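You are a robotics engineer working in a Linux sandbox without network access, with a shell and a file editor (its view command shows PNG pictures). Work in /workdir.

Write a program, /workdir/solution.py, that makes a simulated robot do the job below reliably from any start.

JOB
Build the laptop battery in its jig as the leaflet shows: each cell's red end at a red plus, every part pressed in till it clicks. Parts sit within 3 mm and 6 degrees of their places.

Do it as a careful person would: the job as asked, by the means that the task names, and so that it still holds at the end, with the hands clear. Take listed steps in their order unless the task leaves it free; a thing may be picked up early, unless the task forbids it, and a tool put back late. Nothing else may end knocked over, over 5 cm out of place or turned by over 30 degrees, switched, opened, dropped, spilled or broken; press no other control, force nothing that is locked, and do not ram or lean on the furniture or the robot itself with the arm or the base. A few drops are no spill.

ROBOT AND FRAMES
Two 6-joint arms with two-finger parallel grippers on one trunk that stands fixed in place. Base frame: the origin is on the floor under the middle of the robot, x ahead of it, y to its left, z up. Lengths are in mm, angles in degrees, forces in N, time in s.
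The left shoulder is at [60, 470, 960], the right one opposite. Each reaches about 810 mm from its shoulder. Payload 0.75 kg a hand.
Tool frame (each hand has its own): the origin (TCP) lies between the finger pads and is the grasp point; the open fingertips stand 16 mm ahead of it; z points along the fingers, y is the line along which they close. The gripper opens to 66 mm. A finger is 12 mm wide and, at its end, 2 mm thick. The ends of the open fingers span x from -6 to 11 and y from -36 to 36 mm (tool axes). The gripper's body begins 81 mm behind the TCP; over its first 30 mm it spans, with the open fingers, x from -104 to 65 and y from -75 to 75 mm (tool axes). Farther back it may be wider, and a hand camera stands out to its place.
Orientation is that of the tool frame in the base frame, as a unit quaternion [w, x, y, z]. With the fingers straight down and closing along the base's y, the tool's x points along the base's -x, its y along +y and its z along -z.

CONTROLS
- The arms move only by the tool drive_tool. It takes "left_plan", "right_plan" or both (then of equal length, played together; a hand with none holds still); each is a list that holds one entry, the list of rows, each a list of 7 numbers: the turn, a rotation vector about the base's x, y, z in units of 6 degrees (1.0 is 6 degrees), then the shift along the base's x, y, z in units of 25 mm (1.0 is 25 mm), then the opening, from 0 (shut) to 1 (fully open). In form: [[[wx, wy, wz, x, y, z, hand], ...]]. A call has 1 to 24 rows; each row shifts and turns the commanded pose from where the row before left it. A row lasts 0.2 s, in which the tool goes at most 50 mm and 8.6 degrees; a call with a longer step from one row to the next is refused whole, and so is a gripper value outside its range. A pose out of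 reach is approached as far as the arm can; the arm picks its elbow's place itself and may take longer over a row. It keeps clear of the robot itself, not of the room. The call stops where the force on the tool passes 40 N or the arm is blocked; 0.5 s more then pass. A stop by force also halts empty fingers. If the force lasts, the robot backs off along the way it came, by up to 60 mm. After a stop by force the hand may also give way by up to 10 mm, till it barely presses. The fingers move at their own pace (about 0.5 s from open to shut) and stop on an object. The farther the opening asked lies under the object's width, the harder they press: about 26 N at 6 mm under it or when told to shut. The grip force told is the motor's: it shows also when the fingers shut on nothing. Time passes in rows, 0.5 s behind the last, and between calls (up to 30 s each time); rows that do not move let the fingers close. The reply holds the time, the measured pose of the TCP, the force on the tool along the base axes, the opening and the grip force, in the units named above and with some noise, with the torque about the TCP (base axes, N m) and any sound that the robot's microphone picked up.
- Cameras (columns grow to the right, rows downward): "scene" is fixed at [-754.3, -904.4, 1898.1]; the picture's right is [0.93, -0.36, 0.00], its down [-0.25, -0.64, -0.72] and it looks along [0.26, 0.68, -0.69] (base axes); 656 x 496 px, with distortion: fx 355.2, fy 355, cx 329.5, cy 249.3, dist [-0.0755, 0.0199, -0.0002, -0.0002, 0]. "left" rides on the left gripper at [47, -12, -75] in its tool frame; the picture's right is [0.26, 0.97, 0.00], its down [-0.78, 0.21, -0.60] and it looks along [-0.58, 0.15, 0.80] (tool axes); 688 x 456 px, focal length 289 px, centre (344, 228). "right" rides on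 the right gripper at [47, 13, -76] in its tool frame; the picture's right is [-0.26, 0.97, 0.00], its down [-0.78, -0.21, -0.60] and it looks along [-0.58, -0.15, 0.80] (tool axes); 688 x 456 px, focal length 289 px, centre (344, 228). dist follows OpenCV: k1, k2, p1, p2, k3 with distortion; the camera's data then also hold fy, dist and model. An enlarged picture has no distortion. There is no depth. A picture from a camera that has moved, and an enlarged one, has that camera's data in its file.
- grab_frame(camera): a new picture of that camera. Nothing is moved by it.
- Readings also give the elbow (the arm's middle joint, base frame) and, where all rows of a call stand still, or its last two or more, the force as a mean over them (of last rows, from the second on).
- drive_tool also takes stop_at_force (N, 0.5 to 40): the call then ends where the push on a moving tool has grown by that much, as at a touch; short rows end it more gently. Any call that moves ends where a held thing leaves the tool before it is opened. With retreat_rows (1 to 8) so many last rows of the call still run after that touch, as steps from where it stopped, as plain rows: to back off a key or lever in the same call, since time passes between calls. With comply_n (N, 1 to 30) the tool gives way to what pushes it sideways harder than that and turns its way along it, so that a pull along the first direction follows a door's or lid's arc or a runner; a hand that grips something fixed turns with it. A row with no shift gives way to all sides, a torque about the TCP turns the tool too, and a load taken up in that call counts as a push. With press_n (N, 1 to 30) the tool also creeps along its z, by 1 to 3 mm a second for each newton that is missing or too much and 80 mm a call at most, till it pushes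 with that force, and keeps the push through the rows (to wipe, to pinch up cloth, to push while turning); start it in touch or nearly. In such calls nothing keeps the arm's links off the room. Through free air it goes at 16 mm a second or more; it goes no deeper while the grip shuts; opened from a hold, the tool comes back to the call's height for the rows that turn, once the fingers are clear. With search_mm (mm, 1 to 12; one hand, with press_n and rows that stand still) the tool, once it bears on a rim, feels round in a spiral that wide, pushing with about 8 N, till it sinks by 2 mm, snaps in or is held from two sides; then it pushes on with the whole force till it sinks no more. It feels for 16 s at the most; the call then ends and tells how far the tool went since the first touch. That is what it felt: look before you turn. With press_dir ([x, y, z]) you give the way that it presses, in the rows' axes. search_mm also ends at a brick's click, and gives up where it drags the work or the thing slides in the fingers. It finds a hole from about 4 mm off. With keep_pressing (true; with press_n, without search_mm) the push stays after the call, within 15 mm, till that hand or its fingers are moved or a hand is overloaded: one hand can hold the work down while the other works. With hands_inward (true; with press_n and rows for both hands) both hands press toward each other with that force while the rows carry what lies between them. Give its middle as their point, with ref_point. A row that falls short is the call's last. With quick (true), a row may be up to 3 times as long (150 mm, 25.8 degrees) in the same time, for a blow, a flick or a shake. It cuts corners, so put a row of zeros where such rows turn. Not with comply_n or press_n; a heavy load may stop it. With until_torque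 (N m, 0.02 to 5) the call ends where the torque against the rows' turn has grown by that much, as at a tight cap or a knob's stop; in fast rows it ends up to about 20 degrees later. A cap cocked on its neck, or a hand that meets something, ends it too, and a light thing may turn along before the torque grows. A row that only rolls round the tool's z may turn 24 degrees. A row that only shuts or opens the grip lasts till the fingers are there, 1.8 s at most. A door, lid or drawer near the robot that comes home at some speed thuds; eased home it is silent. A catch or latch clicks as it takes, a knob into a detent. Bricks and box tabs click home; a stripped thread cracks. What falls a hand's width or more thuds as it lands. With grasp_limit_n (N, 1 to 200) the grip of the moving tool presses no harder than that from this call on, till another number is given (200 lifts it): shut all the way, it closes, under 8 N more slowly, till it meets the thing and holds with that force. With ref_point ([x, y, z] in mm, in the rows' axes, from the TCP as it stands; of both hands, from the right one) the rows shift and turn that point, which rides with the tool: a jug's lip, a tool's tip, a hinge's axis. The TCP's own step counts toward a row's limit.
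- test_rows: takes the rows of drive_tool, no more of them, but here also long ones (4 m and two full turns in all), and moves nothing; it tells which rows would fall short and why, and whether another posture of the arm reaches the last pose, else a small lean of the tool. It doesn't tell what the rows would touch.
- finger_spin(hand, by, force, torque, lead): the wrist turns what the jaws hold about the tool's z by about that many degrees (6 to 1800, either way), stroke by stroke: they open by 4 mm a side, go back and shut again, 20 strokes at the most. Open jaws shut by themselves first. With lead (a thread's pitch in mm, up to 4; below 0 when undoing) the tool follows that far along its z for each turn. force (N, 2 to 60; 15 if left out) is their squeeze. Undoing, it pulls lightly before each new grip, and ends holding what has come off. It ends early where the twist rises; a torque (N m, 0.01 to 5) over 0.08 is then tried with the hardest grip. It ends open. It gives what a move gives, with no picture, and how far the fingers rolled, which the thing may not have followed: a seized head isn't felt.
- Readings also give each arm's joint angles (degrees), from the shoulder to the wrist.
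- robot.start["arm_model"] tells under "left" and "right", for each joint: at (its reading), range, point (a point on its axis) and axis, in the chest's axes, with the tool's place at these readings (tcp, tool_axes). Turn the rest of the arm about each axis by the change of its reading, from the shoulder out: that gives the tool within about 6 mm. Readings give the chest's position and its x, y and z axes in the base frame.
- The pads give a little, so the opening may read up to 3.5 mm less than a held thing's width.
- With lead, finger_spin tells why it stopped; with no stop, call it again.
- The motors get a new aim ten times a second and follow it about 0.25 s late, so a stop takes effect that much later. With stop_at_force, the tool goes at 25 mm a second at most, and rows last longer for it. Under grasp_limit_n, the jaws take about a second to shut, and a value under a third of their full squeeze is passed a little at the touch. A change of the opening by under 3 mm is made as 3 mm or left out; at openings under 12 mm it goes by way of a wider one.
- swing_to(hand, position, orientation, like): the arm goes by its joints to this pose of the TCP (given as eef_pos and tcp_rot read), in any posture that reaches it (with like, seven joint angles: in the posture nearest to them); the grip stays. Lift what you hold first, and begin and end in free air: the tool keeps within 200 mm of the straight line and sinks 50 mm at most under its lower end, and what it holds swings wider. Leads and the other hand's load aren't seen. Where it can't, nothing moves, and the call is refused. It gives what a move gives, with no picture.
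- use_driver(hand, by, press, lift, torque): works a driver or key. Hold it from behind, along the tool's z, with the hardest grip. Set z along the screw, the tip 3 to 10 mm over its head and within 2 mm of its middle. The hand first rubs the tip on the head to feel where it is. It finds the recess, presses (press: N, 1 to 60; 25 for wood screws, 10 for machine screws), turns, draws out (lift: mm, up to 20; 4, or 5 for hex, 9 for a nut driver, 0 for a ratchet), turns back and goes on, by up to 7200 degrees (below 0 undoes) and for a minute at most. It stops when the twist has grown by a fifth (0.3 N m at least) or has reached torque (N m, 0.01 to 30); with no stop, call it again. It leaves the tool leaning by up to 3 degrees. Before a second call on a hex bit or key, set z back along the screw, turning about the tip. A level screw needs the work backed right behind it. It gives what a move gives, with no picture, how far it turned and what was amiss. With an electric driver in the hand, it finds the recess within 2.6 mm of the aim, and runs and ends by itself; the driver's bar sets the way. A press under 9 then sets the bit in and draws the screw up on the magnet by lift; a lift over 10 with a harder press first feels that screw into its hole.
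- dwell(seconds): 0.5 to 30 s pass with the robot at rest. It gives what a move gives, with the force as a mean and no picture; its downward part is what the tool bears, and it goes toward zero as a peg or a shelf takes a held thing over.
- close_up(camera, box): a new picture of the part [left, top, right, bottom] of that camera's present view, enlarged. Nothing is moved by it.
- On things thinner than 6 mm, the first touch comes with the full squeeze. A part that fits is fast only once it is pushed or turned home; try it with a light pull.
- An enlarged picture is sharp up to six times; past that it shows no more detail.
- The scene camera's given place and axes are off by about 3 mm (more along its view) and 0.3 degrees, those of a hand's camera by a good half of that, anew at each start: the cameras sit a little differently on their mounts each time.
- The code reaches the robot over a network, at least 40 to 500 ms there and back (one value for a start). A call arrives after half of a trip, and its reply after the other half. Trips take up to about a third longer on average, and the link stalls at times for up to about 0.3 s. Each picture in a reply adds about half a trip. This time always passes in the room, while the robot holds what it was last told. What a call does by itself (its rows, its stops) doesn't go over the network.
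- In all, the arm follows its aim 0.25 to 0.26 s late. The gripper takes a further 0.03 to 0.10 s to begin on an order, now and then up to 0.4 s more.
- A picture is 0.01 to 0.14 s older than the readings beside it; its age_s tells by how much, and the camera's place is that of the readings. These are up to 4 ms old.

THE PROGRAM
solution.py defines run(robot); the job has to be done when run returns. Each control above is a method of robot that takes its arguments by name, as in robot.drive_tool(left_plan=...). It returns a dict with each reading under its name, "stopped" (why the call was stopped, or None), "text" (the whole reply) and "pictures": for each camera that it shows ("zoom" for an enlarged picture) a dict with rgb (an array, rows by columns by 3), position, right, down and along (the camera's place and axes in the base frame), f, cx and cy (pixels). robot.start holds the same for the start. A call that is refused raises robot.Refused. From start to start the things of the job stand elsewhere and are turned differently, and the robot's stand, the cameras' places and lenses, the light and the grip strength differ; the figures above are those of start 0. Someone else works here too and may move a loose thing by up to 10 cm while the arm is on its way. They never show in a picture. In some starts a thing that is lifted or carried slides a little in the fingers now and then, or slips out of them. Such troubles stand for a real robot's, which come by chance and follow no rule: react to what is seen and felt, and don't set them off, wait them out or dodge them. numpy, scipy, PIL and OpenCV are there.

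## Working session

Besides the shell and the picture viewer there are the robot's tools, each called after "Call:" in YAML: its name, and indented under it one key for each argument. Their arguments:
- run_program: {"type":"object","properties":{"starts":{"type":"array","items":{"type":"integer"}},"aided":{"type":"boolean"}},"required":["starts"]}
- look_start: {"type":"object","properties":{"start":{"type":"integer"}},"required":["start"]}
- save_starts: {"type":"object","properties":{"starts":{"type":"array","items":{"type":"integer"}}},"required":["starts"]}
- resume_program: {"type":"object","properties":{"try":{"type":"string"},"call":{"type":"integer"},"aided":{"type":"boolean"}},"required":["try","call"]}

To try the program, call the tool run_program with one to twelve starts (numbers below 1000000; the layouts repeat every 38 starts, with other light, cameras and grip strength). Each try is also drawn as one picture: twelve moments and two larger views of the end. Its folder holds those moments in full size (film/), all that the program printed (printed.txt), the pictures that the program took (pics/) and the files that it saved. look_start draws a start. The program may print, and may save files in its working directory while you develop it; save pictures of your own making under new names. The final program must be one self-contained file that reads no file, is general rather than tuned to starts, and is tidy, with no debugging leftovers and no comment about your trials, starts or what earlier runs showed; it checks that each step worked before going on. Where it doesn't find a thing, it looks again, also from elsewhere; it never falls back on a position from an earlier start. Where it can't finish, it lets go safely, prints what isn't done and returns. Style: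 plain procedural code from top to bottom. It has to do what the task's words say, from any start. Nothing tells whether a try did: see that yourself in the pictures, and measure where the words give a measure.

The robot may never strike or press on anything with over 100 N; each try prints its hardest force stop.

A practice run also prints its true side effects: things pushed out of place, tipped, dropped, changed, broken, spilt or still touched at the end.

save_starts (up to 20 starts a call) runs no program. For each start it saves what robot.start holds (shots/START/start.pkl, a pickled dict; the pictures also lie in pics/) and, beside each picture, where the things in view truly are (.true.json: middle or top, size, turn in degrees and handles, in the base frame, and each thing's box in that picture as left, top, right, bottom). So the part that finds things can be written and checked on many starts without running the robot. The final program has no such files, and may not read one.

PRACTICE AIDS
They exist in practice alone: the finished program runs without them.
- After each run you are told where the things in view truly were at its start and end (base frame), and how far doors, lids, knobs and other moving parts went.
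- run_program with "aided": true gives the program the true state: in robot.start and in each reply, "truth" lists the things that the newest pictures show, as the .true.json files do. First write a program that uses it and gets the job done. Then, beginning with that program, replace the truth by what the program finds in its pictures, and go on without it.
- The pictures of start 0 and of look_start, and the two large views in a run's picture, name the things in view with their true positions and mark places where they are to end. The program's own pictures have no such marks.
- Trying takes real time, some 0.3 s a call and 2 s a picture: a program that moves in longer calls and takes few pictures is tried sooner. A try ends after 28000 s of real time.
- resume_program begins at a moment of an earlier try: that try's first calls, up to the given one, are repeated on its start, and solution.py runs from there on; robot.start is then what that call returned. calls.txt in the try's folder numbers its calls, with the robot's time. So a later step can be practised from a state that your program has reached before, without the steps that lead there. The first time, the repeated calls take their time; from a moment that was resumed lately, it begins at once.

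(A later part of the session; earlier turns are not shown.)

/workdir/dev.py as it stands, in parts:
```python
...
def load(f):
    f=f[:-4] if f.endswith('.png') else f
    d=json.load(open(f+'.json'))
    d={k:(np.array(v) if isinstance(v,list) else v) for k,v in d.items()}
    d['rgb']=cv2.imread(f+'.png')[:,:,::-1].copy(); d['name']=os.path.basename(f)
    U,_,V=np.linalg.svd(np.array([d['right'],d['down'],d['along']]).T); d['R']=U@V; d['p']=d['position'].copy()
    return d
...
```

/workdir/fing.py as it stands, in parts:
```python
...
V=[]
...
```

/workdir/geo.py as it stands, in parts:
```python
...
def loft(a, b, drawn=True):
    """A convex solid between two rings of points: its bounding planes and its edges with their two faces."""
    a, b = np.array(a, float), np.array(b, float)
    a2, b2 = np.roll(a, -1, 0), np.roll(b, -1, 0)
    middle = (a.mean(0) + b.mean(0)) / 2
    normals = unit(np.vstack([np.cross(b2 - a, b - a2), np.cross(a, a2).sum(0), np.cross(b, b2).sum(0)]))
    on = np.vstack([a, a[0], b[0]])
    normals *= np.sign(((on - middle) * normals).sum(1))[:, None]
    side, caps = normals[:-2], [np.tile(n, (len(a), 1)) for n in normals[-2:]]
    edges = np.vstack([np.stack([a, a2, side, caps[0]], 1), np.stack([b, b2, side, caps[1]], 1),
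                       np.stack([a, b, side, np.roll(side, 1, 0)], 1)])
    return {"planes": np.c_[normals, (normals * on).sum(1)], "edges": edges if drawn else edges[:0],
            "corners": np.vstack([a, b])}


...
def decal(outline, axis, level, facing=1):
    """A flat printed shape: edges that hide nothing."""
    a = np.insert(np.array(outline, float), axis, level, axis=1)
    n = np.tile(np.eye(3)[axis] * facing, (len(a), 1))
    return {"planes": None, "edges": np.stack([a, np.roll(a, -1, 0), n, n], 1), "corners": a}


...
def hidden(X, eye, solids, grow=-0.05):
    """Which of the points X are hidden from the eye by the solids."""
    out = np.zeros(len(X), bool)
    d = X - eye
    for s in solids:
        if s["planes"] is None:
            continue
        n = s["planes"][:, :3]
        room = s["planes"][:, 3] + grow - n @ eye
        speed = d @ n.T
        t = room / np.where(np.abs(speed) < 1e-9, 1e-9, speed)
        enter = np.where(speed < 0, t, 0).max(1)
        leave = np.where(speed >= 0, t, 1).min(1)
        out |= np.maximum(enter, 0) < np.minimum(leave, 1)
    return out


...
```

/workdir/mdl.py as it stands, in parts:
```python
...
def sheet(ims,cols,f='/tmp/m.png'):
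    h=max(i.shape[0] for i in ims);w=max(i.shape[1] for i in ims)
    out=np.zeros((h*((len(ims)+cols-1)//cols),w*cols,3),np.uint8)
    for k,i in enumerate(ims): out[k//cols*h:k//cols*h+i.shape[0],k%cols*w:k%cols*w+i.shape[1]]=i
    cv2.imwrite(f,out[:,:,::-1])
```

```bash
cd /workdir && python t4.py 2>&1 | grep -v "^   j\|joints "
```

```text
007_start7 right 26 fk err 0.83
   all rms deg [0.05 0.07 0.06] mm [0.31 0.17 0.23] [-0.91 -0.86  0.35  1.17  2.24  4.05] [-0.   -0.19 -1.29 -2.8   1.15 -0.03] [-0.25  0.42  0.52  0.85  1.15 -5.66] [-0.    0.02 -0.11 -0.17 -0.05 -0.04]
007_start7 left 26 fk err 0.79
   all rms deg [0.09 0.11 0.04] mm [0.25 0.2  0.25] [ 1.38 -0.51  0.15 -3.49 -0.66  2.3 ] [-0.19 -0.14  2.18 -0.17 -0.1  -1.46] [ 0.58  0.35  0.31 -0.8   0.84 -5.75] [ 0.    0.01 -0.03 -0.25 -0.    0.08]
007_start14 right 29 fk err 0.77
   all rms deg [0.06 0.07 0.05] mm [0.19 0.17 0.26] [ 1.17 -0.45 -0.33 -2.84  0.26 -0.96] [ 0.1  -0.06 -3.27  0.36 -1.1   0.52] [-0.47  0.34 -0.33 -0.78 -0.94 -7.91] [-0.    0.02 -0.07 -0.25 -0.   -0.03]
007_start14 left 27 fk err 1.15
   all rms deg [0.08 0.1  0.05] mm [0.25 0.2  0.25] [-0.29 -0.2   0.12  1.43 -0.85 -3.59] [-0.21  0.04  0.26  1.55 -1.83 -0.64] [ 0.16  0.12  0.17 -1.75  2.55 -1.03] [ 0.    0.01 -0.04 -0.17 -0.05  0.26]
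```

```bash
cd /workdir && python - <<'EOF'
from fing import *
ims=[]
for i in (0,3,4,5,8,9):
    a=(255*(V[i]['rgb']/255.)**.5).astype(np.uint8)
    x0=220 if i<5 else 200
    ims.append(cv2.resize(a[110:260,x0:x0+260],None,fx=3.5,fy=3.5,interpolation=cv2.INTER_CUBIC))
sheet(ims,2)
EOF
```

```text
(no output)
```

View /tmp/m.png

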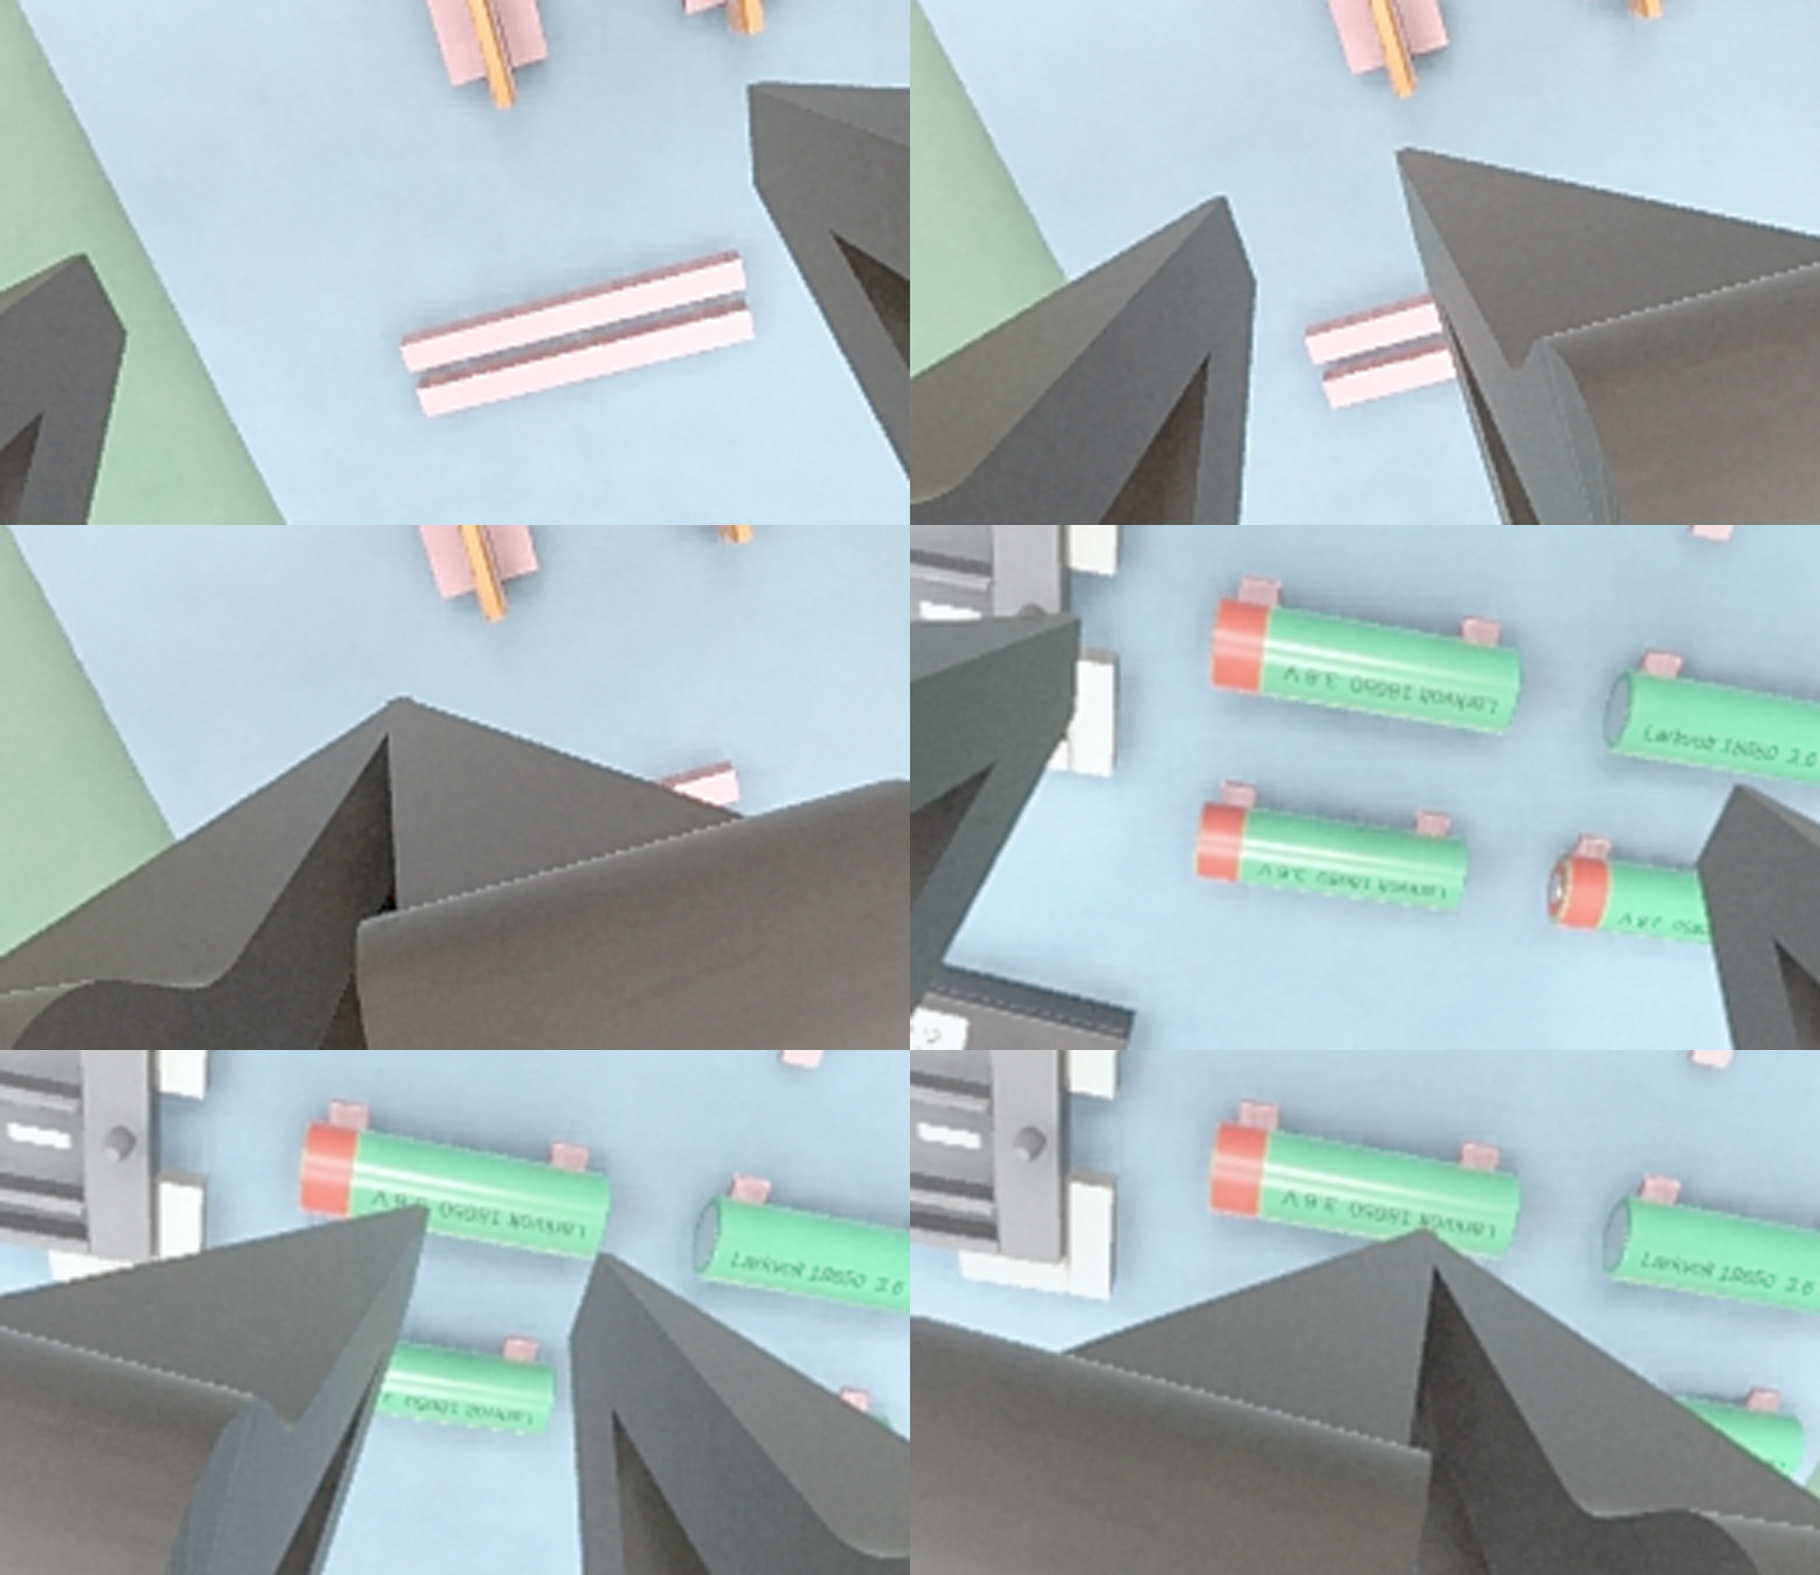

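```bash
mkdir -p /workdir/src && cd /workdir && cat > src/a_geometry.py <<'EOF'
import cv2
import numpy as np
from scipy.spatial.transform import Rotation

UP = np.array([0.0, 0.0, 1.0])


# ---------------------------------------------------------------- poses

def turn(v):
    return Rotation.from_rotvec(v).as_matrix()


def turn_of(R):
    return Rotation.from_matrix(R).as_rotvec()


def euler(axes, degrees):
    return Rotation.from_euler(axes, degrees, degrees=True).as_matrix()


def frame(R=np.eye(3), p=(0, 0, 0)):
    T = np.zeros(np.broadcast_shapes(np.shape(R)[:-2], np.shape(p)[:-1]) + (4, 4))
    T[..., :3, :3], T[..., :3, 3], T[..., 3, 3] = R, p, 1
    return T


def inv(T):
    return np.linalg.inv(T)


def apply(T, X):
    """The points X moved by the pose T, or by each of several poses."""
    X = np.asarray(X, float)
    return X @ np.swapaxes(T[..., :3, :3], -1, -2) + (T[..., None, :3, 3] if X.ndim > 1 else T[..., :3, 3])


def pose_of(d):
    """The pose given by six numbers: a rotation vector and a shift."""
    return frame(turn(d[..., :3]), d[..., 3:])


def numbers_of(T):
    return np.concatenate([turn_of(T[..., :3, :3]), T[..., :3, 3]], -1)


def shifted(T, by):
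    return frame(p=by) @ T


def gap(A, B):
    """How far two poses lie apart, in mm and in degrees."""
    d = numbers_of(inv(A) @ B)
    return np.linalg.norm(d[..., 3:], axis=-1), np.degrees(np.linalg.norm(d[..., :3], axis=-1))


def between(A, B, shares):
    d = np.outer(shares, numbers_of(inv(A) @ B))
    return A @ pose_of(d)


def unit(v):
    return v / np.maximum(np.linalg.norm(v, axis=-1, keepdims=True), 1e-9)


def doubt(degrees, mm):
    """The covariance of a pose that may be off by about so much about and along each axis."""
    return np.diag(np.r_[np.radians(np.broadcast_to(degrees, 3)), np.broadcast_to(mm, 3)] ** 2)


# ---------------------------------------------------------------- solids

def loft(a, b, drawn=True):
    """A convex solid between two rings of points: its bounding planes and its edges with their two faces."""
    a, b = np.array(a, float), np.array(b, float)
    a2, b2 = np.roll(a, -1, 0), np.roll(b, -1, 0)
    middle = (a.mean(0) + b.mean(0)) / 2
    normals = unit(np.vstack([np.cross(b2 - a, b - a2), np.cross(a, a2).sum(0), np.cross(b, b2).sum(0)]))
    on = np.vstack([(a + b + a2 + b2) / 4, a.mean(0), b.mean(0)])
    normals *= np.sign(((on - middle) * normals).sum(1))[:, None]
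    side, caps = normals[:-2], [np.tile(n, (len(a), 1)) for n in normals[-2:]]
    edges = np.vstack([np.stack([a, a2, side, caps[0]], 1), np.stack([b, b2, side, caps[1]], 1),
                       np.stack([a, b, side, np.roll(side, 1, 0)], 1)])
    return {"planes": np.c_[normals, (normals * on).sum(1)], "edges": edges if drawn else edges[:0],
            "corners": np.vstack([a, b])}


def ring(outline, axis, level):
    return np.insert(np.array(outline, float), axis, level, axis=1)


def prism(outline, axis, low, high, drawn=True):
    return loft(ring(outline, axis, low), ring(outline, axis, high), drawn)


def rectangle(x, y):
    return [(x[0], y[0]), (x[1], y[0]), (x[1], y[1]), (x[0], y[1])]


def circle(r, n=20, centre=(0, 0)):
    t = np.arange(n) * 2 * np.pi / n
    return np.c_[np.cos(t), np.sin(t)] * r + centre


def box(x, y, z, drawn=True):
    return prism(rectangle(x, y), 2, *z, drawn)


def decal(outline, axis, level, facing=1):
    """A flat printed shape: edges that hide nothing."""
    a = ring(outline, axis, level)
    n = np.tile(np.eye(3)[axis] * facing, (len(a), 1))
    return {"planes": None, "edges": np.stack([a, np.roll(a, -1, 0), n, n], 1), "corners": a}


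def moved(solids, T):
    out = []
    for s in solids:
        e = s["edges"] @ T[:3, :3].T
        e[:, :2] += T[:3, 3]
        planes = s["planes"]
        if planes is not None:
            n = planes[:, :3] @ T[:3, :3].T
            planes = np.c_[n, planes[:, 3] + n @ T[:3, 3]]
        out.append({"planes": planes, "edges": e, "corners": apply(T, s["corners"])})
    return out


def hidden(X, eye, solids, grow=-0.05):
    """Which of the points X are hidden from the eye by the solids."""
    out = np.zeros(len(X), bool)
    d = X - eye
    for s in solids:
        if s["planes"] is None:
            continue
        n = s["planes"][:, :3]
        room = s["planes"][:, 3] + grow - n @ eye
        speed = d @ n.T
        t = room / np.where(np.abs(speed) < 1e-9, 1e-9, speed)
        enter = np.where(speed < 0, t, 0).max(1)
        leave = np.where(speed >= 0, t, 1).min(1)
        out |= np.maximum(enter, 0) < np.minimum(leave, 1)
    return out


def clearance(X, solids, most=12.0):
    """For each point about how far it lies outside the solids; below zero if inside one."""
    flat = X.reshape(-1, 3)
    out = np.full(len(flat), most)
    low, high = flat.min(0), flat.max(0)
    for s in solids:
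        a, b = s["corners"].min(0) - most, s["corners"].max(0) + most
        if s["planes"] is None or (a > high).any() or (b < low).any():
            continue
        near = np.flatnonzero((flat[:, 2] < b[2]) & (flat[:, 1] > a[1]) & (flat[:, 1] < b[1])
                              & (flat[:, 0] > a[0]) & (flat[:, 0] < b[0]))
        out[near] = np.minimum(out[near], (flat[near] @ s["planes"][:, :3].T - s["planes"][:, 3]).max(1))
    return out.reshape(X.shape[:-1])
EOF
cat > src/b_arm.py <<'EOF'


# ---------------------------------------------------------------- arms
# All work is done in the jig's frame: origin on the board under the middle of the shell, x toward the
# connector's pocket, z up. Each arm learns from its pictures where its readings put it in that frame.

GIVE = np.array([0.3, 0.16, 0.15, 0.55, 0.55, 0.55])      # degrees a joint yields for each N m
STICK = np.array([0.27, 0.68, 0.33, 0.13, 0.05, 0.3])     # degrees a joint stays behind its aim
WEIGHT = np.array([6.3, 3.8, 1.0])                        # N m of upper arm, forearm and hand when level
JOINT_ERROR = np.array([1.5, 0.8, 1.0, 2.8, 1.8, 3.2])    # degrees a joint may truly be off its reading
DRIFT = doubt(0.1, 0.3)                                   # what those errors leave unexplained
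WIDEST = 66.0


def new_arm(start, hand):
    model = start["arm_model"][hand]
    points = np.array(model["point"] + [model["tcp"]])[[1, 3, 5, 7]] + start["chest position"]
    spans = np.diff(points, axis=0)
    lengths = np.linalg.norm(spans, axis=1)
    heading = np.radians(model["at"][0])
    slant = np.degrees(np.arctan2(spans[0] @ (np.cos(heading), np.sin(heading), 0), spans[0, 2]))
    limits = np.delete(np.array(model["range"]), 2, axis=0)
    low, high = limits[:, 0] + 8, limits[:, 1] - 8
    low[2:5], high[3] = (24, -135, 14), 135
    errors = np.zeros((18, 18))
    errors[:6, :6], errors[6:12, 6:12], errors[12:, 12:] = doubt(0.6, 6), np.diag(JOINT_ERROR ** 2), DRIFT
    arm = {"hand": hand, "shoulder": points[0], "lengths": lengths, "bend": slant - model["at"][1],
           "low": low, "high": high, "play": np.zeros(6), "opening": WIDEST, "base": np.eye(4),
           "errors": np.zeros(18), "doubt": errors, "holds": None}
    take_readings(arm, start)
    arm["seen_at"] = arm["q"]
    return arm


def link_axes(arm, q):
    """The directions of upper arm, forearm and tool, and the tool's rotation, for joint angles in degrees."""
    upper = euler("ZY", np.stack([q[..., 0], q[..., 1] + arm["bend"]], -1))
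    fore = euler("ZY", np.stack([q[..., 0], q[..., 1] + q[..., 2]], -1))
    tool = fore @ euler("ZYZ", q[..., 3:])
    return np.stack([upper[..., 2], fore[..., 2], tool[..., 2]], -2), tool


def forward(arm, q):
    axes, R = link_axes(arm, q)
    return frame(R, arm["shoulder"] + arm["lengths"] @ axes)


def backward(arm, T):
    """The joint angles for tool poses; a pose that is too far away gives a straight elbow."""
    upper, fore, tool = arm["lengths"]
    x, y, z = np.moveaxis(T[..., :3, 3] - tool * T[..., :3, 2] - arm["shoulder"], -1, 0)
    fold = np.arccos(np.clip((x * x + y * y + z * z - upper ** 2 - fore ** 2) / (2 * upper * fore), -1, 1))
    slant = np.arctan2(np.hypot(x, y), z) - np.arctan2(fore * np.sin(fold), upper + fore * np.cos(fold))
    heading = np.arctan2(y, x)
    W = np.swapaxes(euler("ZY", np.degrees(np.stack([heading, slant + fold], -1))), -1, -2) @ T[..., :3, :3]
    q = np.stack([heading, slant, fold, np.arctan2(W[..., 1, 2], W[..., 0, 2]),
                  np.arccos(np.clip(W[..., 2, 2], -1, 1)), np.arctan2(W[..., 2, 1], -W[..., 2, 0])], -1)
    return np.degrees(q) + np.array([0, -1, 1, 0, 0, 0]) * arm["bend"]


def jacobian(arm, q):
    """Turn (rad) and shift (mm) of the tool along the base's axes for a degree of each joint."""
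    T, moves = forward(arm, q), forward(arm, q + 0.01 * np.eye(6))
    return np.c_[turn_of(moves[:, :3, :3] @ T[:3, :3].T), moves[:, :3, 3] - T[:3, 3]].T / 0.01


def sag(arm, q):
    """How far each joint hangs from its aim under the arm's weight."""
    energy = link_axes(arm, q + np.vstack([np.zeros(6), 0.01 * np.eye(6)]))[0][..., 2] @ WEIGHT
    return -GIVE * np.degrees(energy[1:] - energy[0]) / 0.01


def take_readings(arm, reply):
    """Note the opening and the joint angles, sharpened by the more finely given pose of the tool."""
    hand = arm["hand"]
    q = np.delete(np.array(reply[hand + "_joint angles"]), 2)
    read = frame(Rotation.from_quat(np.roll(reply[hand + "_tcp_rot"], -1)).as_matrix(), reply[hand + "_eef_pos"])
    T = forward(arm, q)
    miss = np.r_[turn_of(read[:3, :3] @ T[:3, :3].T), read[:3, 3] - T[:3, 3]]
    weights = np.r_[[1200] * 3, [12] * 3]
    J = jacobian(arm, q) * weights[:, None]
    arm["q"] = q + np.linalg.solve(J.T @ J + 600 * np.eye(6), J.T @ (miss * weights))
    arm["width"], arm["grip"] = reply[hand + "_width"], reply[hand + "_grip_force"]
    arm["force"] = np.array(reply.get(hand + "_mean force", reply[hand + "_contact_force"]))


def tool_pose(arm, q=None, errors=None):
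    """Where the tool truly is in the jig's frame."""
    q = arm["q"] if q is None else q
    e = arm["errors"] if errors is None else errors
    return pose_of(e[..., :6]) @ arm["base"] @ forward(arm, q + e[..., 6:12]) @ pose_of(e[..., 12:])


def joints_for(arm, T):
    """The readings at which the tool truly stands at T."""
    e = arm["errors"]
    return backward(arm, inv(pose_of(e[:6]) @ arm["base"]) @ T @ inv(pose_of(e[12:]))) - e[6:12]


def strain(arm, q):
    """How awkward postures are: nothing well within the joints' ranges, infinite outside them."""
    room = np.minimum(q - arm["low"], arm["high"] - q)
    return np.where((room > 0).all(-1), (np.clip(1 - room / 22, 0, 1) ** 2).sum(-1), np.inf)


def drive(robot, arm, aims, **options):
    """Lead the motors' aims through these joint angles and wait for the arm to come to rest."""
    poses = forward(arm, np.array(aims))
    steps = np.c_[np.degrees(turn_of(poses[1:, :3, :3] @ np.swapaxes(poses[:-1, :3, :3], 1, 2))),
                  np.diff(poses[:, :3, 3], axis=0)]
    rows = []
    for step in steps:
        pieces = 1 + int(max(np.linalg.norm(step[:3]) / 8.4, np.linalg.norm(step[3:]) / 48))
        rows += [step / pieces / (6, 6, 6, 25, 25, 25)] * pieces
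    rows = [[*map(float, row), arm["opening"] / WIDEST] for row in rows + [np.zeros(6)] * 3]
    sounds = ""
    for first in range(0, len(rows), 24):
        reply = robot.drive_tool(**{arm["hand"] + "_plan": [rows[first:first + 24]]}, **options)
        sounds += reply["text"]
        if reply["stopped"]:
            break
    for each in (arm, arm["other"]):
        take_readings(each, reply)
    return {"stopped": reply["stopped"], "click": "click" in sounds, "text": sounds}


def follow(robot, arm, path, **options):
    """Take the joints along a path, aiming ahead of them by their sag and their friction."""
    before, play = arm["q"], arm["play"]
    aims = [before - sag(arm, before) + play]
    for q, step in zip(path, np.diff([before, *path], axis=0)):
        play = np.clip(play + STICK * step / 0.05, -STICK, STICK)
        aims.append(q - sag(arm, q) + play)
    outcome = drive(robot, arm, aims, **options)
    slack = np.clip(aims[-1] + sag(arm, arm["q"]) - arm["q"], -STICK, STICK)
    dragged = (np.abs(arm["q"] - before) > 0.06) & (np.abs(play) > 0.99 * STICK)
    arm["play"] = np.where(dragged, play, slack)
    if outcome["stopped"]:
        arm["play"] = sag(arm, arm["q"])
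    return outcome


def line(arm, start, goal, mm=30.0):
    """The joint path that takes the tool straight from one pose to another, so many mm a row."""
    far, turned = gap(start, goal)
    rows = 1 + int(max(far / mm, turned * 4 / mm))
    return joints_for(arm, between(start, goal, np.arange(1, rows + 1) / rows))


def move(robot, arm, goal, mm=20.0, **options):
    return follow(robot, arm, line(arm, tool_pose(arm), goal, mm), **options)
EOF
cat > build.sh <<'EOF'
#!/bin/bash
cat "$@" > solution.py && python -c "import ast;ast.parse(open('solution.py').read())"
EOF
chmod +x build.sh
cat > x1.py <<'EOF'
import time,pickle
def run(robot):
    s=robot.start; A={h:new_arm(s,h) for h in('left','right')}
    A['left']['other'],A['right']['other']=A['right'],A['left']
    rng=np.random.default_rng(1); log=[]
    np.set_printoptions(suppress=True,precision=2,linewidth=200,floatmode='fixed')
    for h,sg in (('right',-1),('left',1)):
        arm=A[h]; n=0
        while n<7:
            R=euler('ZXZ',[0,sg*-rng.uniform(0,35),90*rng.choice([-1,0,1])])@euler('Y',180)
            T=frame(R,[rng.uniform(350,520),sg*rng.uniform(0,200),830])
            q=joints_for(arm,shifted(T,[0,0,40]))
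            if not strain(arm,joints_for(arm,T))<.5 or abs(q[5])>150: continue
            n+=1
            k=1+int(np.abs(q-arm['q']).max()/6)
            follow(robot,arm,np.linspace(arm['q'],q,k+1)[1:])
            print(h,'target',q)
            def show(tag,T):
                P=tool_pose(arm); e=np.r_[np.degrees(turn_of(P[:3,:3]@T[:3,:3].T)),P[:3,3]-T[:3,3]]
                print('  ',tag,e,arm['q']-joints_for(arm,T),(arm['play']/STICK).round(1).tolist())
                log.append((h,tag,e,arm['q'].copy(),joints_for(arm,T),arm['play'].copy(),arm['force'].copy()))
            show('far',shifted(T,[0,0,40]))
            move(robot,arm,T); show('dn ',T)
            for i in range(4): move(robot,arm,T); show('fix',T)
            T2=shifted(T,[0,0,-4]); move(robot,arm,T2); show('-4 ',T2)
            move(robot,arm,shifted(T,[0,0,60]))
        T=frame(euler('Y',180),[300,sg*420,950]); q=joints_for(arm,T)
        follow(robot,arm,np.linspace(arm['q'],q,20)[1:])
    pickle.dump(log,open('log.pkl','wb'))
EOF
./build.sh src/a_geometry.py src/b_arm.py x1.py && python - <<'EOF'
import pickle
from solution import *
for k in (0,7):
  s=pickle.load(open(f'/workdir/shots/{k}/start.pkl','rb'))
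  for h in ('left','right'):
    a=new_arm(s,h); print(a['lengths'],a['bend'],a['shoulder'],a['q'].round(2),s[h+'_joint angles'],forward(a,a['q'])[:3,3].round(2),s[h+'_eef_pos'],np.abs(backward(a,forward(a,a['q']))-a['q']).max(),sag(a,a['q']).round(2))
EOF
```

```text
[305.87976396 299.95174612 199.75417392] 6.63126743863884 [ 60.1 470.1 960.2] [ -6.13 -13.24 113.73 -17.59  92.2   14.39] [28.0, -0.7, 0.0, 99.1, 0.1, 82.9, 27.8] [ 269.98  386.88 1023.76] [367.5, 306.7, 1016.7] 1.4210854715202004e-14 [ 0.    0.45  0.53  0.16 -0.12  0.  ]
[305.88863987 299.96298105 199.75980577] 11.224457897401962 [  60.1 -469.9  960.2] [6.166e+01 2.316e+01 6.253e+01 7.000e-02 9.574e+01 6.131e+01] [61.7, 23.1, 0.0, 62.5, 0.1, 95.8, 61.3] [ 281.5   -58.87 1035.47] [281.5, -58.9, 1035.4] 5.684341886080802e-14 [-0.    1.17  0.56 -0.   -0.01 -0.  ]
[305.86109592 300.00271665 199.74568831] 4.654228547739544 [ 59.9 470.  960.1] [ -7.61 -12.19  99.01 -17.51 107.36  13.11] [29.8, 2.3, 0.0, 82.6, 0.0, 96.4, 29.6] [ 260.48  385.33 1095.15] [377.7, 288.3, 1084.5] 2.842170943040401e-14 [-0.    0.44  0.53  0.16 -0.13 -0.  ]
[305.81738015 300.02649883 199.75532534] 11.218071460044754 [  59.9 -470.   960.1] [6.219e+01 2.695e+01 5.478e+01 2.000e-02 9.965e+01 6.182e+01] [62.2, 26.9, 0.0, 54.8, 0.1, 99.7, 61.8] [ 284.28  -44.45 1044.01] [284.3, -44.4, 1044.0] 2.1316282072803006e-14 [-0.    1.22  0.56 -0.   -0.01 -0.  ]
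```

```bash
cd /workdir && python - <<'EOF'
import pickle
for k in (0,7):
  s=pickle.load(open(f'/workdir/shots/{k}/start.pkl','rb')); print(s['arm_model']['left'])
EOF
```

```text
{'at': [27.95, -0.67, 0.01, 99.14, 0.07, 82.88, 27.84], 'range': [[-175.0, 175.0], [-104.0, 70.0], [0.0, 0.0], [2.0, 178.0], [-175.0, 175.0], [-105.0, 126.0], [-175.0, 175.0]], 'point': [[60.0, 470.0, -48.0], [60.0, 470.0, 0.0], [60.0, 470.0, 0.0], [109.5, 443.7, 300.7], [284.2, 351.0, 271.2], [371.6, 304.7, 256.5], [369.4, 305.7, 151.8]], 'axis': [[0.0, 0.0, -1.0], [0.4687, 0.8833, 0.0], [0.0, 0.0, 0.0], [0.4687, 0.8833, 0.0], [-0.8737, 0.4636, 0.1473], [0.4686, 0.8834, -0.0012], [0.0213, -0.01, 0.9997]], 'slides': [False, False, False, False, False, False, False], 'tcp': [367.4, 306.7, 56.8], 'tool_axes': [[-0.9998, 0.0009, 0.0205], [0.0011, 1.0, 0.0099], [-0.0205, 0.01, -0.9997]]}
{'at': [29.79, 2.28, 0.01, 82.61, -0.03, 96.35, 29.61], 'range': [[-175.0, 175.0], [-104.0, 70.0], [0.0, 0.0], [2.0, 178.0], [-175.0, 175.0], [-105.0, 126.0], [-175.0, 175.0]], 'point': [[60.0, 470.0, -48.1], [60.0, 470.0, 0.0], [60.0, 470.0, 0.0], [122.0, 434.5, 297.4], [294.9, 335.5, 315.2], [381.3, 286.0, 324.1], [379.4, 287.2, 219.4]], 'axis': [[0.0, 0.0, -1.0], [0.4969, 0.8678, 0.0], [0.0, 0.0, 0.0], [0.4969, 0.8678, 0.0], [-0.8644, 0.4949, -0.089], [0.4968, 0.8678, 0.0005], [0.0186, -0.0113, 0.9998]], 'slides': [False, False, False, False, False, False, False], 'tcp': [377.7, 288.3, 124.4], 'tool_axes': [[-0.9998, 0.0022, 0.0179], [0.0024, 0.9999, 0.0112], [-0.0179, 0.0113, -0.9998]]}
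```

```bash
cd /workdir && python - <<'EOF'
s=open('src/b_arm.py').read()
s=s.replace('''    heading = np.radians(model["at"][0])
''','''    mirror = model["axis"][0][2]
    heading = np.radians(model["at"][0] * mirror)
''')
s=s.replace('''           "low": low, "high": high, "play"''','''           "signs": np.array([mirror, 1, 1, mirror, 1, mirror]), "low": low, "high": high,
           "play"''')
s=s.replace('''q = np.delete(np.array(reply[hand + "_joint angles"]), 2)''','''q = np.delete(np.array(reply[hand + "_joint angles"]), 2) * arm["signs"]''')
open('src/b_arm.py','w').write(s)
EOF
./build.sh src/a_geometry.py src/b_arm.py x1.py && python - <<'EOF'
import pickle
from solution import *
s=pickle.load(open(f'/workdir/shots/7/start.pkl','rb'))
for h in ('left','right'):
    a=new_arm(s,h); print(a['bend'],a['q'].round(2),forward(a,a['q'])[:3,3].round(2),s[h+'_eef_pos'])
EOF
```

```text
11.228125881557617 [-29.76   2.3   82.58   0.    96.35 -29.62] [ 377.68  288.29 1084.52] [377.7, 288.3, 1084.5]
11.218071460044754 [6.219e+01 2.695e+01 5.478e+01 2.000e-02 9.965e+01 6.182e+01] [ 284.28  -44.45 1044.01] [284.3, -44.4, 1044.0]
```

Call:
run_program:
  starts: [3,8]

```text
start 3: the program ran to its end; ended at 228 s after 117 calls; force stops 0; side effects: none; picture: runs/011_start3/film.png
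truly, at the start (base frame, mm): controller board middle [520.0, -414.0, 750.0], turned -161.0 degrees; battery connector middle [507.0, -341.0, 753.0], turned 42.0 degrees; contact plate middle [378.0, -303.0, 757.0], turned -90.0 degrees; contact plate middle [378.0, -353.0, 757.0], turned -90.0 degrees; battery cell middle [319.0, 207.0, 754.0], turned 113.0 degrees; battery cell middle [418.0, 142.0, 757.0], turned 90.0 degrees; battery cell middle [433.0, 240.0, 749.0], turned -113.0 degrees; battery cell middle [368.0, 52.0, 757.0], turned 90.0 degrees; battery cell middle [418.0, 52.0, 757.0], turned -90.0 degrees; battery cell middle [508.0, 39.0, 757.0], turned -27.0 degrees; battery lid middle [584.0, -177.0, 755.0], turned -65.0 degrees; battery shell middle [427.0, -128.0, 758.0], turned -90.0 degrees; battery parts board middle [463.0, -128.0, 748.0], turned -90.0 degrees
truly, at the end (base frame, mm): controller board middle [520.0, -414.0, 750.0], turned -161.0 degrees; battery connector middle [507.0, -341.0, 753.0], turned 42.0 degrees; contact plate middle [378.0, -303.0, 757.0], turned -90.0 degrees; contact plate middle [378.0, -353.0, 757.0], turned -90.0 degrees; battery cell middle [319.0, 207.0, 754.0], turned 113.0 degrees; battery cell middle [418.0, 142.0, 757.0], turned 90.0 degrees; battery cell middle [433.0, 240.0, 749.0], turned -113.0 degrees; battery cell middle [368.0, 52.0, 757.0], turned 90.0 degrees; battery cell middle [418.0, 52.0, 757.0], turned -90.0 degrees; battery cell middle [508.0, 39.0, 757.0], turned -27.0 degrees; battery lid middle [584.0, -177.0, 755.0], turned -65.0 degrees; battery shell middle [427.0, -128.0, 758.0], turned -90.0 degrees; battery parts board middle [463.0, -128.0, 748.0], turned -90.0 degrees
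0.14  0.08] [-1.0, 1.0, -1.0, 1.0, 1.0, 1.0]
   dn  [-0.20 -0.10 -0.20  1.05 -1.29  1.40] [-0.01  0.04 -0.37 -0.12  0.13  0.24] [-0.2, 1.0, 1.0, -1.0, -1.0, 1.0]
   fix [ 0.11 -0.19  0.26  0.76  0.12 -0.10] [-0.02  0.05 -0.07  0.23 -0.08 -0.38] [-0.0, 0.1, 1.0, 1.0, -1.0, -1.0]
   fix [ 0.06  0.22 -0.03 -1.39  0.46 -1.90] [-0.02  0.05  0.30 -0.09 -0.15  0.05] [0.4, -0.9, 1.0, -1.0, 1.0, 1.0]
   fix [-0.02  0.13 -0.04 -0.91 -0.20 -0.90] [-0.04  0.03  0.14 -0.11 -0.08  0.05] [0.9, -1.0, -1.0, 1.0, 1.0, -0.2]
   fix [-0.02  0.19 -0.02 -0.90 -0.22 -0.69] [-0.03  0.04  0.07 -0.15  0.02  0.06] [1.0, -1.0, -1.0, 1.0, 1.0, -1.0]
   -4  [ 0.05 -0.32 -0.12  0.57  0.27  1.58] [-0.03 -0.23  0.09  0.26 -0.09 -0.03] [1.0, 1.0, 1.0, 1.0, -1.0, -1.0]
left target [ -34.50   40.44   67.61  -19.45   61.28 -116.68]
   far [-0.32  0.20 -0.00 -0.25 -1.40  2.79] [-0.01 -0.05 -0.39 -0.33  0.43 -0.05] [1.0, 1.0, -1.0, -1.0, -1.0, -1.0]
   dn  [ 0.12 -0.08 -0.23  1.43  0.33 -0.08] [ 0.08  0.24 -0.47  0.16  0.29  0.16] [1.0, 1.0, 1.0, -1.0, -1.0, 1.0]
   fix [ 0.09 -0.02  0.46  1.74  0.58 -1.47] [ 0.09  0.27 -0.23  0.17 -0.13 -0.42] [-1.0, -1.0, 1.0, -1.0, -1.0, -1.0]
   fix [ 0.10  0.08 -0.17 -0.78  1.01 -1.51] [ 0.04 -0.01  0.31 -0.03 -0.10  0.27] [-1.0, -1.0, 1.0, -1.0, 1.0, 1.0]
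   fix [ 0.20  0.17  0.42 -0.52  0.24 -0.61] [-0.07 -0.00  0.08  0.21 -0.00 -0.61] [-1.0, -0.8, -1.0, -1.0, 1.0, -1.0]
   fix [ 0.02 -0.10 -0.53 -0.78 -0.49 -0.40] [-0.08  0.02  0.03 -0.02  0.02  0.48] [0.7, -0.8, -1.0, -1.0, 0.6, 1.0]
   -4  [-0.25 -0.09 -0.17 -0.21 -1.20  4.00] [-0.05 -0.33 -0.14 -0.14  0.30  0.08] [1.0, 1.0, 1.0, -1.0, -1.0, -1.0]
left target [-42.21  50.02  49.01 -14.07  69.32  51.43]
   far [-0.02 -0.37 -0.01  1.04 -0.22  0.99] [-0.03 -0.06 -0.08  0.24 -0.16 -0.02] [-1.0, 1.0, -1.0, 1.0, 1.0, 1.0]
   dn  [-0.00  0.38  0.19 -1.23 -0.05 -2.29] [-0.01  0.14  0.18 -0.24 -0.07 -0.13] [-0.4, 1.0, 1.0, -1.0, -1.0, 1.0]
   fix [-0.18 -0.38 -0.51  0.67 -0.76  1.11] [-0.01 -0.05 -0.09 -0.00 -0.15  0.56] [-0.1, -1.0, -1.0, 1.0, 1.0, 1.0]
   fix [ 0.14  0.17  0.09 -0.52  0.54  0.68] [ 0.00 -0.09  0.00  0.04  0.27 -0.17] [0.2, 0.0, 0.8, 0.7, 1.0, -1.0]
   fix [ 0.07 -0.11  0.08  0.33  0.38 -1.40] [ 0.00  0.05  0.17  0.13 -0.27 -0.05] [0.1, 1.0, 0.2, -1.0, -1.0, 1.0]
   fix [ 0.07  0.31  0.06 -1.00  0.13 -0.99] [-0.01  0.07  0.04 -0.14  0.15 -0.07] [0.1, -0.0, -1.0, -1.0, 1.0, 1.0]
   -4  [ 0.15 -0.27  0.18  0.51  1.10  0.19] [ 0.00 -0.25  0.42  0.33 -0.32 -0.19] [0.3, 1.0, 1.0, -1.0, -1.0, 1.0]

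start 8: the program ran to its end; ended at 237 s after 118 calls; force stops 0; side effects: none; picture: runs/011_start8/film.png
truly, at the start (base frame, mm): controller board middle [310.0, -113.0, 749.0], turned -84.0 degrees; battery connector middle [348.0, 61.0, 753.0], turned 117.0 degrees; contact plate middle [378.0, -153.0, 757.0], turned -90.0 degrees; contact plate middle [378.0, -203.0, 757.0], turned -90.0 degrees; battery cell middle [366.0, 385.0, 749.0], turned -124.0 degrees; battery cell middle [424.0, 336.0, 758.0], turned 71.0 degrees; battery cell middle [541.0, 299.0, 757.0], turned -100.0 degrees; battery cell middle [321.0, 196.0, 757.0], turned 56.0 degrees; battery cell middle [418.0, 202.0, 757.0], turned -90.0 degrees; battery cell middle [496.0, 190.0, 757.0], turned 147.0 degrees; battery lid middle [581.0, -85.0, 755.0], turned 89.0 degrees; battery shell middle [427.0, 22.0, 758.0], turned -90.0 degrees; battery parts board middle [463.0, 22.0, 748.0], turned -90.0 degrees
truly, at the end (base frame, mm): controller board middle [310.0, -113.0, 749.0], turned -84.0 degrees; battery connector middle [348.0, 61.0, 753.0], turned 117.0 degrees; contact plate middle [378.0, -153.0, 757.0], turned -90.0 degrees; contact plate middle [378.0, -203.0, 757.0], turned -90.0 degrees; battery cell middle [366.0, 385.0, 749.0], turned -124.0 degrees; battery cell middle [424.0, 336.0, 758.0], turned 71.0 degrees; battery cell middle [541.0, 299.0, 757.0], turned -100.0 degrees; battery cell middle [321.0, 196.0, 757.0], turned 56.0 degrees; battery cell middle [418.0, 202.0, 757.0], turned -90.0 degrees; battery cell middle [496.0, 190.0, 757.0], turned 147.0 degrees; battery lid middle [581.0, -85.0, 755.0], turned 89.0 degrees
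0.03 0.09 0.01 0.17] [-1.0, 1.0, -1.0, 1.0, 1.0, 1.0]
   dn  [-0.26 -0.35 -0.16  0.79 -1.85  1.63] [-0.11 -0.10 -0.15 -0.01 -0.18  0.05] [-1.0, 1.0, 1.0, -1.0, -1.0, 1.0]
   fix [ 0.06  0.51  0.19 -0.45  1.89 -1.07] [ 0.25  0.11  0.02 -0.28  0.32  0.18] [1.0, 1.0, 1.0, 1.0, 1.0, -0.6]
   fix [ 0.06  0.45 -0.10 -2.47 -0.84 -1.08] [-0.16  0.08  0.08 -0.24  0.24  0.04] [-1.0, -1.0, 0.3, 1.0, -1.0, -1.0]
   fix [-0.11 -0.61 -0.06  2.17  0.43  1.50] [ 0.08 -0.21  0.08  0.30 -0.42  0.02] [1.0, -1.0, -1.0, 1.0, -1.0, -1.0]
   fix [-0.33 -0.01  0.29  0.21 -0.44  0.71] [ 0.08 -0.11  0.07 -0.30 -0.16 -0.07] [-0.8, 1.0, -1.0, -1.0, 1.0, -1.0]
   -4  [-0.10  0.08 -0.19  0.29 -0.12  0.13] [ 0.06  0.05 -0.12 -0.15  0.08  0.31] [-1.0, 1.0, 1.0, 1.0, -1.0, -0.1]
left target [ -34.48   40.41   67.65  -19.46   61.27 -116.66]
   far [ 0.39 -0.23 -0.01  0.59  0.45  1.65] [-0.09 -0.08 -0.29  0.59  0.30 -0.38] [1.0, 1.0, -1.0, -1.0, -1.0, -1.0]
   dn  [-0.31 -0.39  0.01  2.01 -2.40  2.08] [-0.08  0.13 -0.61 -0.04 -0.05 -0.06] [1.0, 1.0, 1.0, -1.0, -1.0, 1.0]
   fix [ 0.15  0.36 -0.14 -0.96  0.17 -0.51] [-0.00  0.13 -0.18 -0.02  0.46 -0.01] [1.0, -1.0, 1.0, -0.1, -1.0, 1.0]
   fix [ 0.04  0.03  0.19 -0.70  0.72 -1.70] [ 0.00 -0.06  0.46 -0.03 -0.39 -0.05] [1.0, -1.0, 1.0, 0.5, -1.0, 1.0]
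   fix [-0.01  0.06  0.12 -0.60  1.01 -1.70] [ 0.06 -0.06  0.47 -0.12 -0.36  0.11] [0.7, 0.3, -1.0, 1.0, 1.0, 1.0]
   fix [0.21 0.11 0.15 0.51 1.01 0.71] [ 0.07 -0.01 -0.19  0.24  0.34 -0.31] [-0.7, 1.0, -1.0, 1.0, 1.0, -1.0]
   -4  [-0.31 -0.17 -0.12 -0.19 -1.08  1.23] [-0.04 -0.16  0.13 -0.27 -0.21  0.28] [-1.0, 1.0, 1.0, -1.0, -1.0, 1.0]
left target [-42.20  49.97  49.09 -14.07  69.30  51.45]
   far [-0.05 -0.03 -0.08  0.34  0.23  2.91] [ 0.05 -0.14 -0.29 -0.01  0.39  0.04] [-1.0, 1.0, -1.0, 1.0, 1.0, 1.0]
   dn  [-0.01 -0.36 -0.18  0.57 -1.27  2.62] [-0.12 -0.05 -0.43  0.27  0.19 -0.06] [-1.0, 1.0, 1.0, -1.0, -1.0, 1.0]
   fix [ 0.09  0.37  0.05 -0.44  2.23 -2.51] [ 0.20 -0.03  0.53 -0.25 -0.11  0.25] [1.0, 1.0, 1.0, -1.0, -1.0, 1.0]
   fix [ 0.18  0.22  0.09 -0.76 -0.44 -0.61] [-0.09  0.19 -0.29  0.07  0.33 -0.29] [-1.0, 1.0, -1.0, 1.0, 1.0, -1.0]
   fix [ 0.03 -0.13  0.07  0.24 -0.84 -0.62] [-0.09  0.17 -0.21  0.15 -0.08 -0.18] [1.0, -1.0, 1.0, -1.0, -1.0, 1.0]
   fix [ 0.01 -0.21 -0.02  0.48 -0.71 -0.83] [-0.07  0.16 -0.15  0.16 -0.18 -0.05] [1.0, -1.0, 1.0, -1.0, 1.0, 1.0]
   -4  [-0.21 -0.03 -0.10  0.18  1.06 -1.10] [ 0.15 -0.19  0.62 -0.28 -0.51  0.47] [1.0, 1.0, 1.0, -1.0, -1.0, 1.0]
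```

```bash
cd /workdir; cat > t13.py <<'EOF'
import pickle,sys,numpy as np,glob
np.set_printoptions(suppress=True,precision=2,linewidth=200,floatmode='fixed')
L=sum([pickle.load(open(f,'rb')) for f in glob.glob(f'runs/{sys.argv[1]}_*/log.pkl')],[])
n=7
for k in range(n):
    S=L[k::n]; e=np.array([s[2] for s in S]); dq=np.array([s[3]-s[4] for s in S])
    print(S[0][1],'rms',np.sqrt((e**2).mean(0)),'joint rms',np.sqrt((dq**2).mean(0)),'mean',dq.mean(0))
for j in range(6):
    rows=[]
    for a,b in zip(L[:-1],L[1:]):
        if b[1]!='fix': continue
        want=b[4][j]-a[3][j]; got=b[3][j]-a[3][j]; s=np.sign(want); st=[0.27,0.68,0.33,0.13,0.05,0.3][j]
        if abs(want)>.1: rows.append((a[5][j]*s/st,want*s,got*s))
    r=np.array(rows); 
    for name,m in (('rev',r[:,0]<-.9),('same',r[:,0]>.9)):
        if m.sum(): print(j,name,m.sum(),'want',r[m,1].mean().round(2),'got',r[m,2].mean().round(2),'sd',(r[m,2]-r[m,1]).std().round(2))
EOF
python t13.py 011
```

```text
far rms [0.23 0.21 0.20 1.06 1.20 1.88] joint rms [0.14 0.21 0.43 0.27 0.41 0.28] mean [-0.01 -0.04 -0.16  0.01  0.14  0.00]
dn  rms [0.22 0.26 0.23 1.08 1.22 1.66] joint rms [0.10 0.17 0.31 0.18 0.25 0.24] mean [ 0.00 -0.05 -0.11 -0.02 -0.01  0.06]
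fix rms [0.21 0.25 0.25 1.00 0.87 1.44] joint rms [0.09 0.21 0.33 0.22 0.29 0.25] mean [ 0.01  0.13 -0.04  0.05  0.10 -0.04]
fix rms [0.18 0.20 0.16 0.94 0.80 1.16] joint rms [0.07 0.12 0.26 0.24 0.22 0.23] mean [-0.00  0.04  0.07 -0.07  0.02  0.03]
fix rms [0.22 0.23 0.24 0.92 0.77 1.17] joint rms [0.06 0.12 0.19 0.24 0.25 0.28] mean [ 0.01 -0.03  0.04  0.07 -0.12 -0.07]
fix rms [0.19 0.19 0.20 0.66 0.78 0.76] joint rms [0.07 0.11 0.13 0.22 0.21 0.26] mean [-0.01  0.01  0.02 -0.06  0.04 -0.01]
-4  rms [0.22 0.18 0.19 0.63 0.79 1.54] joint rms [0.06 0.17 0.21 0.24 0.21 0.28] mean [ 0.01 -0.08  0.03  0.03 -0.02  0.00]
0 rev 14 want 0.15 got 0.16 sd 0.13
0 same 7 want 0.12 got 0.15 sd 0.08
1 rev 26 want 0.22 got 0.18 sd 0.16
1 same 21 want 0.2 got 0.32 sd 0.21
2 rev 34 want 0.31 got 0.38 sd 0.35
2 same 34 want 0.26 got 0.32 sd 0.21
3 rev 41 want 0.3 got 0.52 sd 0.21
3 same 29 want 0.16 got 0.24 sd 0.2
4 rev 47 want 0.31 got 0.42 sd 0.25
4 same 25 want 0.24 got 0.41 sd 0.2
5 rev 52 want 0.31 got 0.5 sd 0.25
5 same 16 want 0.21 got 0.37 sd 0.23
```

```bash
cd /workdir && cat > x2.py <<'EOF'
import time,pickle
def run(robot):
    s=robot.start; h='right'; arm=new_arm(s,h)
    np.set_printoptions(suppress=True,precision=2,linewidth=200,floatmode='fixed')
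    Z=[0]*6; out={}
    def note(tag,r):
        take_readings(arm,r); out.setdefault(tag,[]).append(np.r_[arm['force'],arm['q'],r[h+'_eef_pos']])
    def go(tag,rows,**k):
        r=robot.drive_tool(right_plan=[[[*(np.array(w[:3])/6).tolist(),*(np.array(w[3:6])/25).tolist(),1] for w in rows+[Z]*3]],**k); note(tag,r)
    def sw(tag,p,ry=0):
        R=euler('Y',180+ry); q=np.roll(Rotation.from_matrix(R).as_quat(),1)
        robot.swing_to(hand=h,position=[float(v) for v in p],orientation=q.tolist()); note(tag,robot.dwell(seconds=.6))
    X=lambda d:[0,0,0,d,0,0]
    p=np.array([520,-470,860.])
    sw('start',p); go('start',[X(.01)])
    for i in range(8): go('a tiny',[X(.01*(-1)**i)])
    for i in range(8): go('b +-0.7',[X(.7),X(-.7)])
    for i in range(8): go('d 16 rows',[X(.3),X(-.3)]*8)
    for i in range(8): go('e z+-10',[[0,0,0,0,0,10],Z,[0,0,0,0,0,-10]])
    for i in range(8): go('f xy+-20',[[0,0,0,20,20,0],Z,[0,0,0,-20,-20,0]])
    for i in range(8): go('x',[[0,0,0,20,20,0]]); go('g xy two calls',[[0,0,0,-20,-20,0]])
    for i in range(8): sw('x',p+[20,20,0]); sw('h swing',p)
    for i in range(14): sw('i swing micro',p+[.2*i,0,0])
    for i in range(14): sw('j swing turn',p,.05*i)
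    for k,v in out.items():
        if k!='x': print(k); print(np.array(v))
EOF
./build.sh src/a_geometry.py src/b_arm.py x2.py
```

```text
(no output)
```

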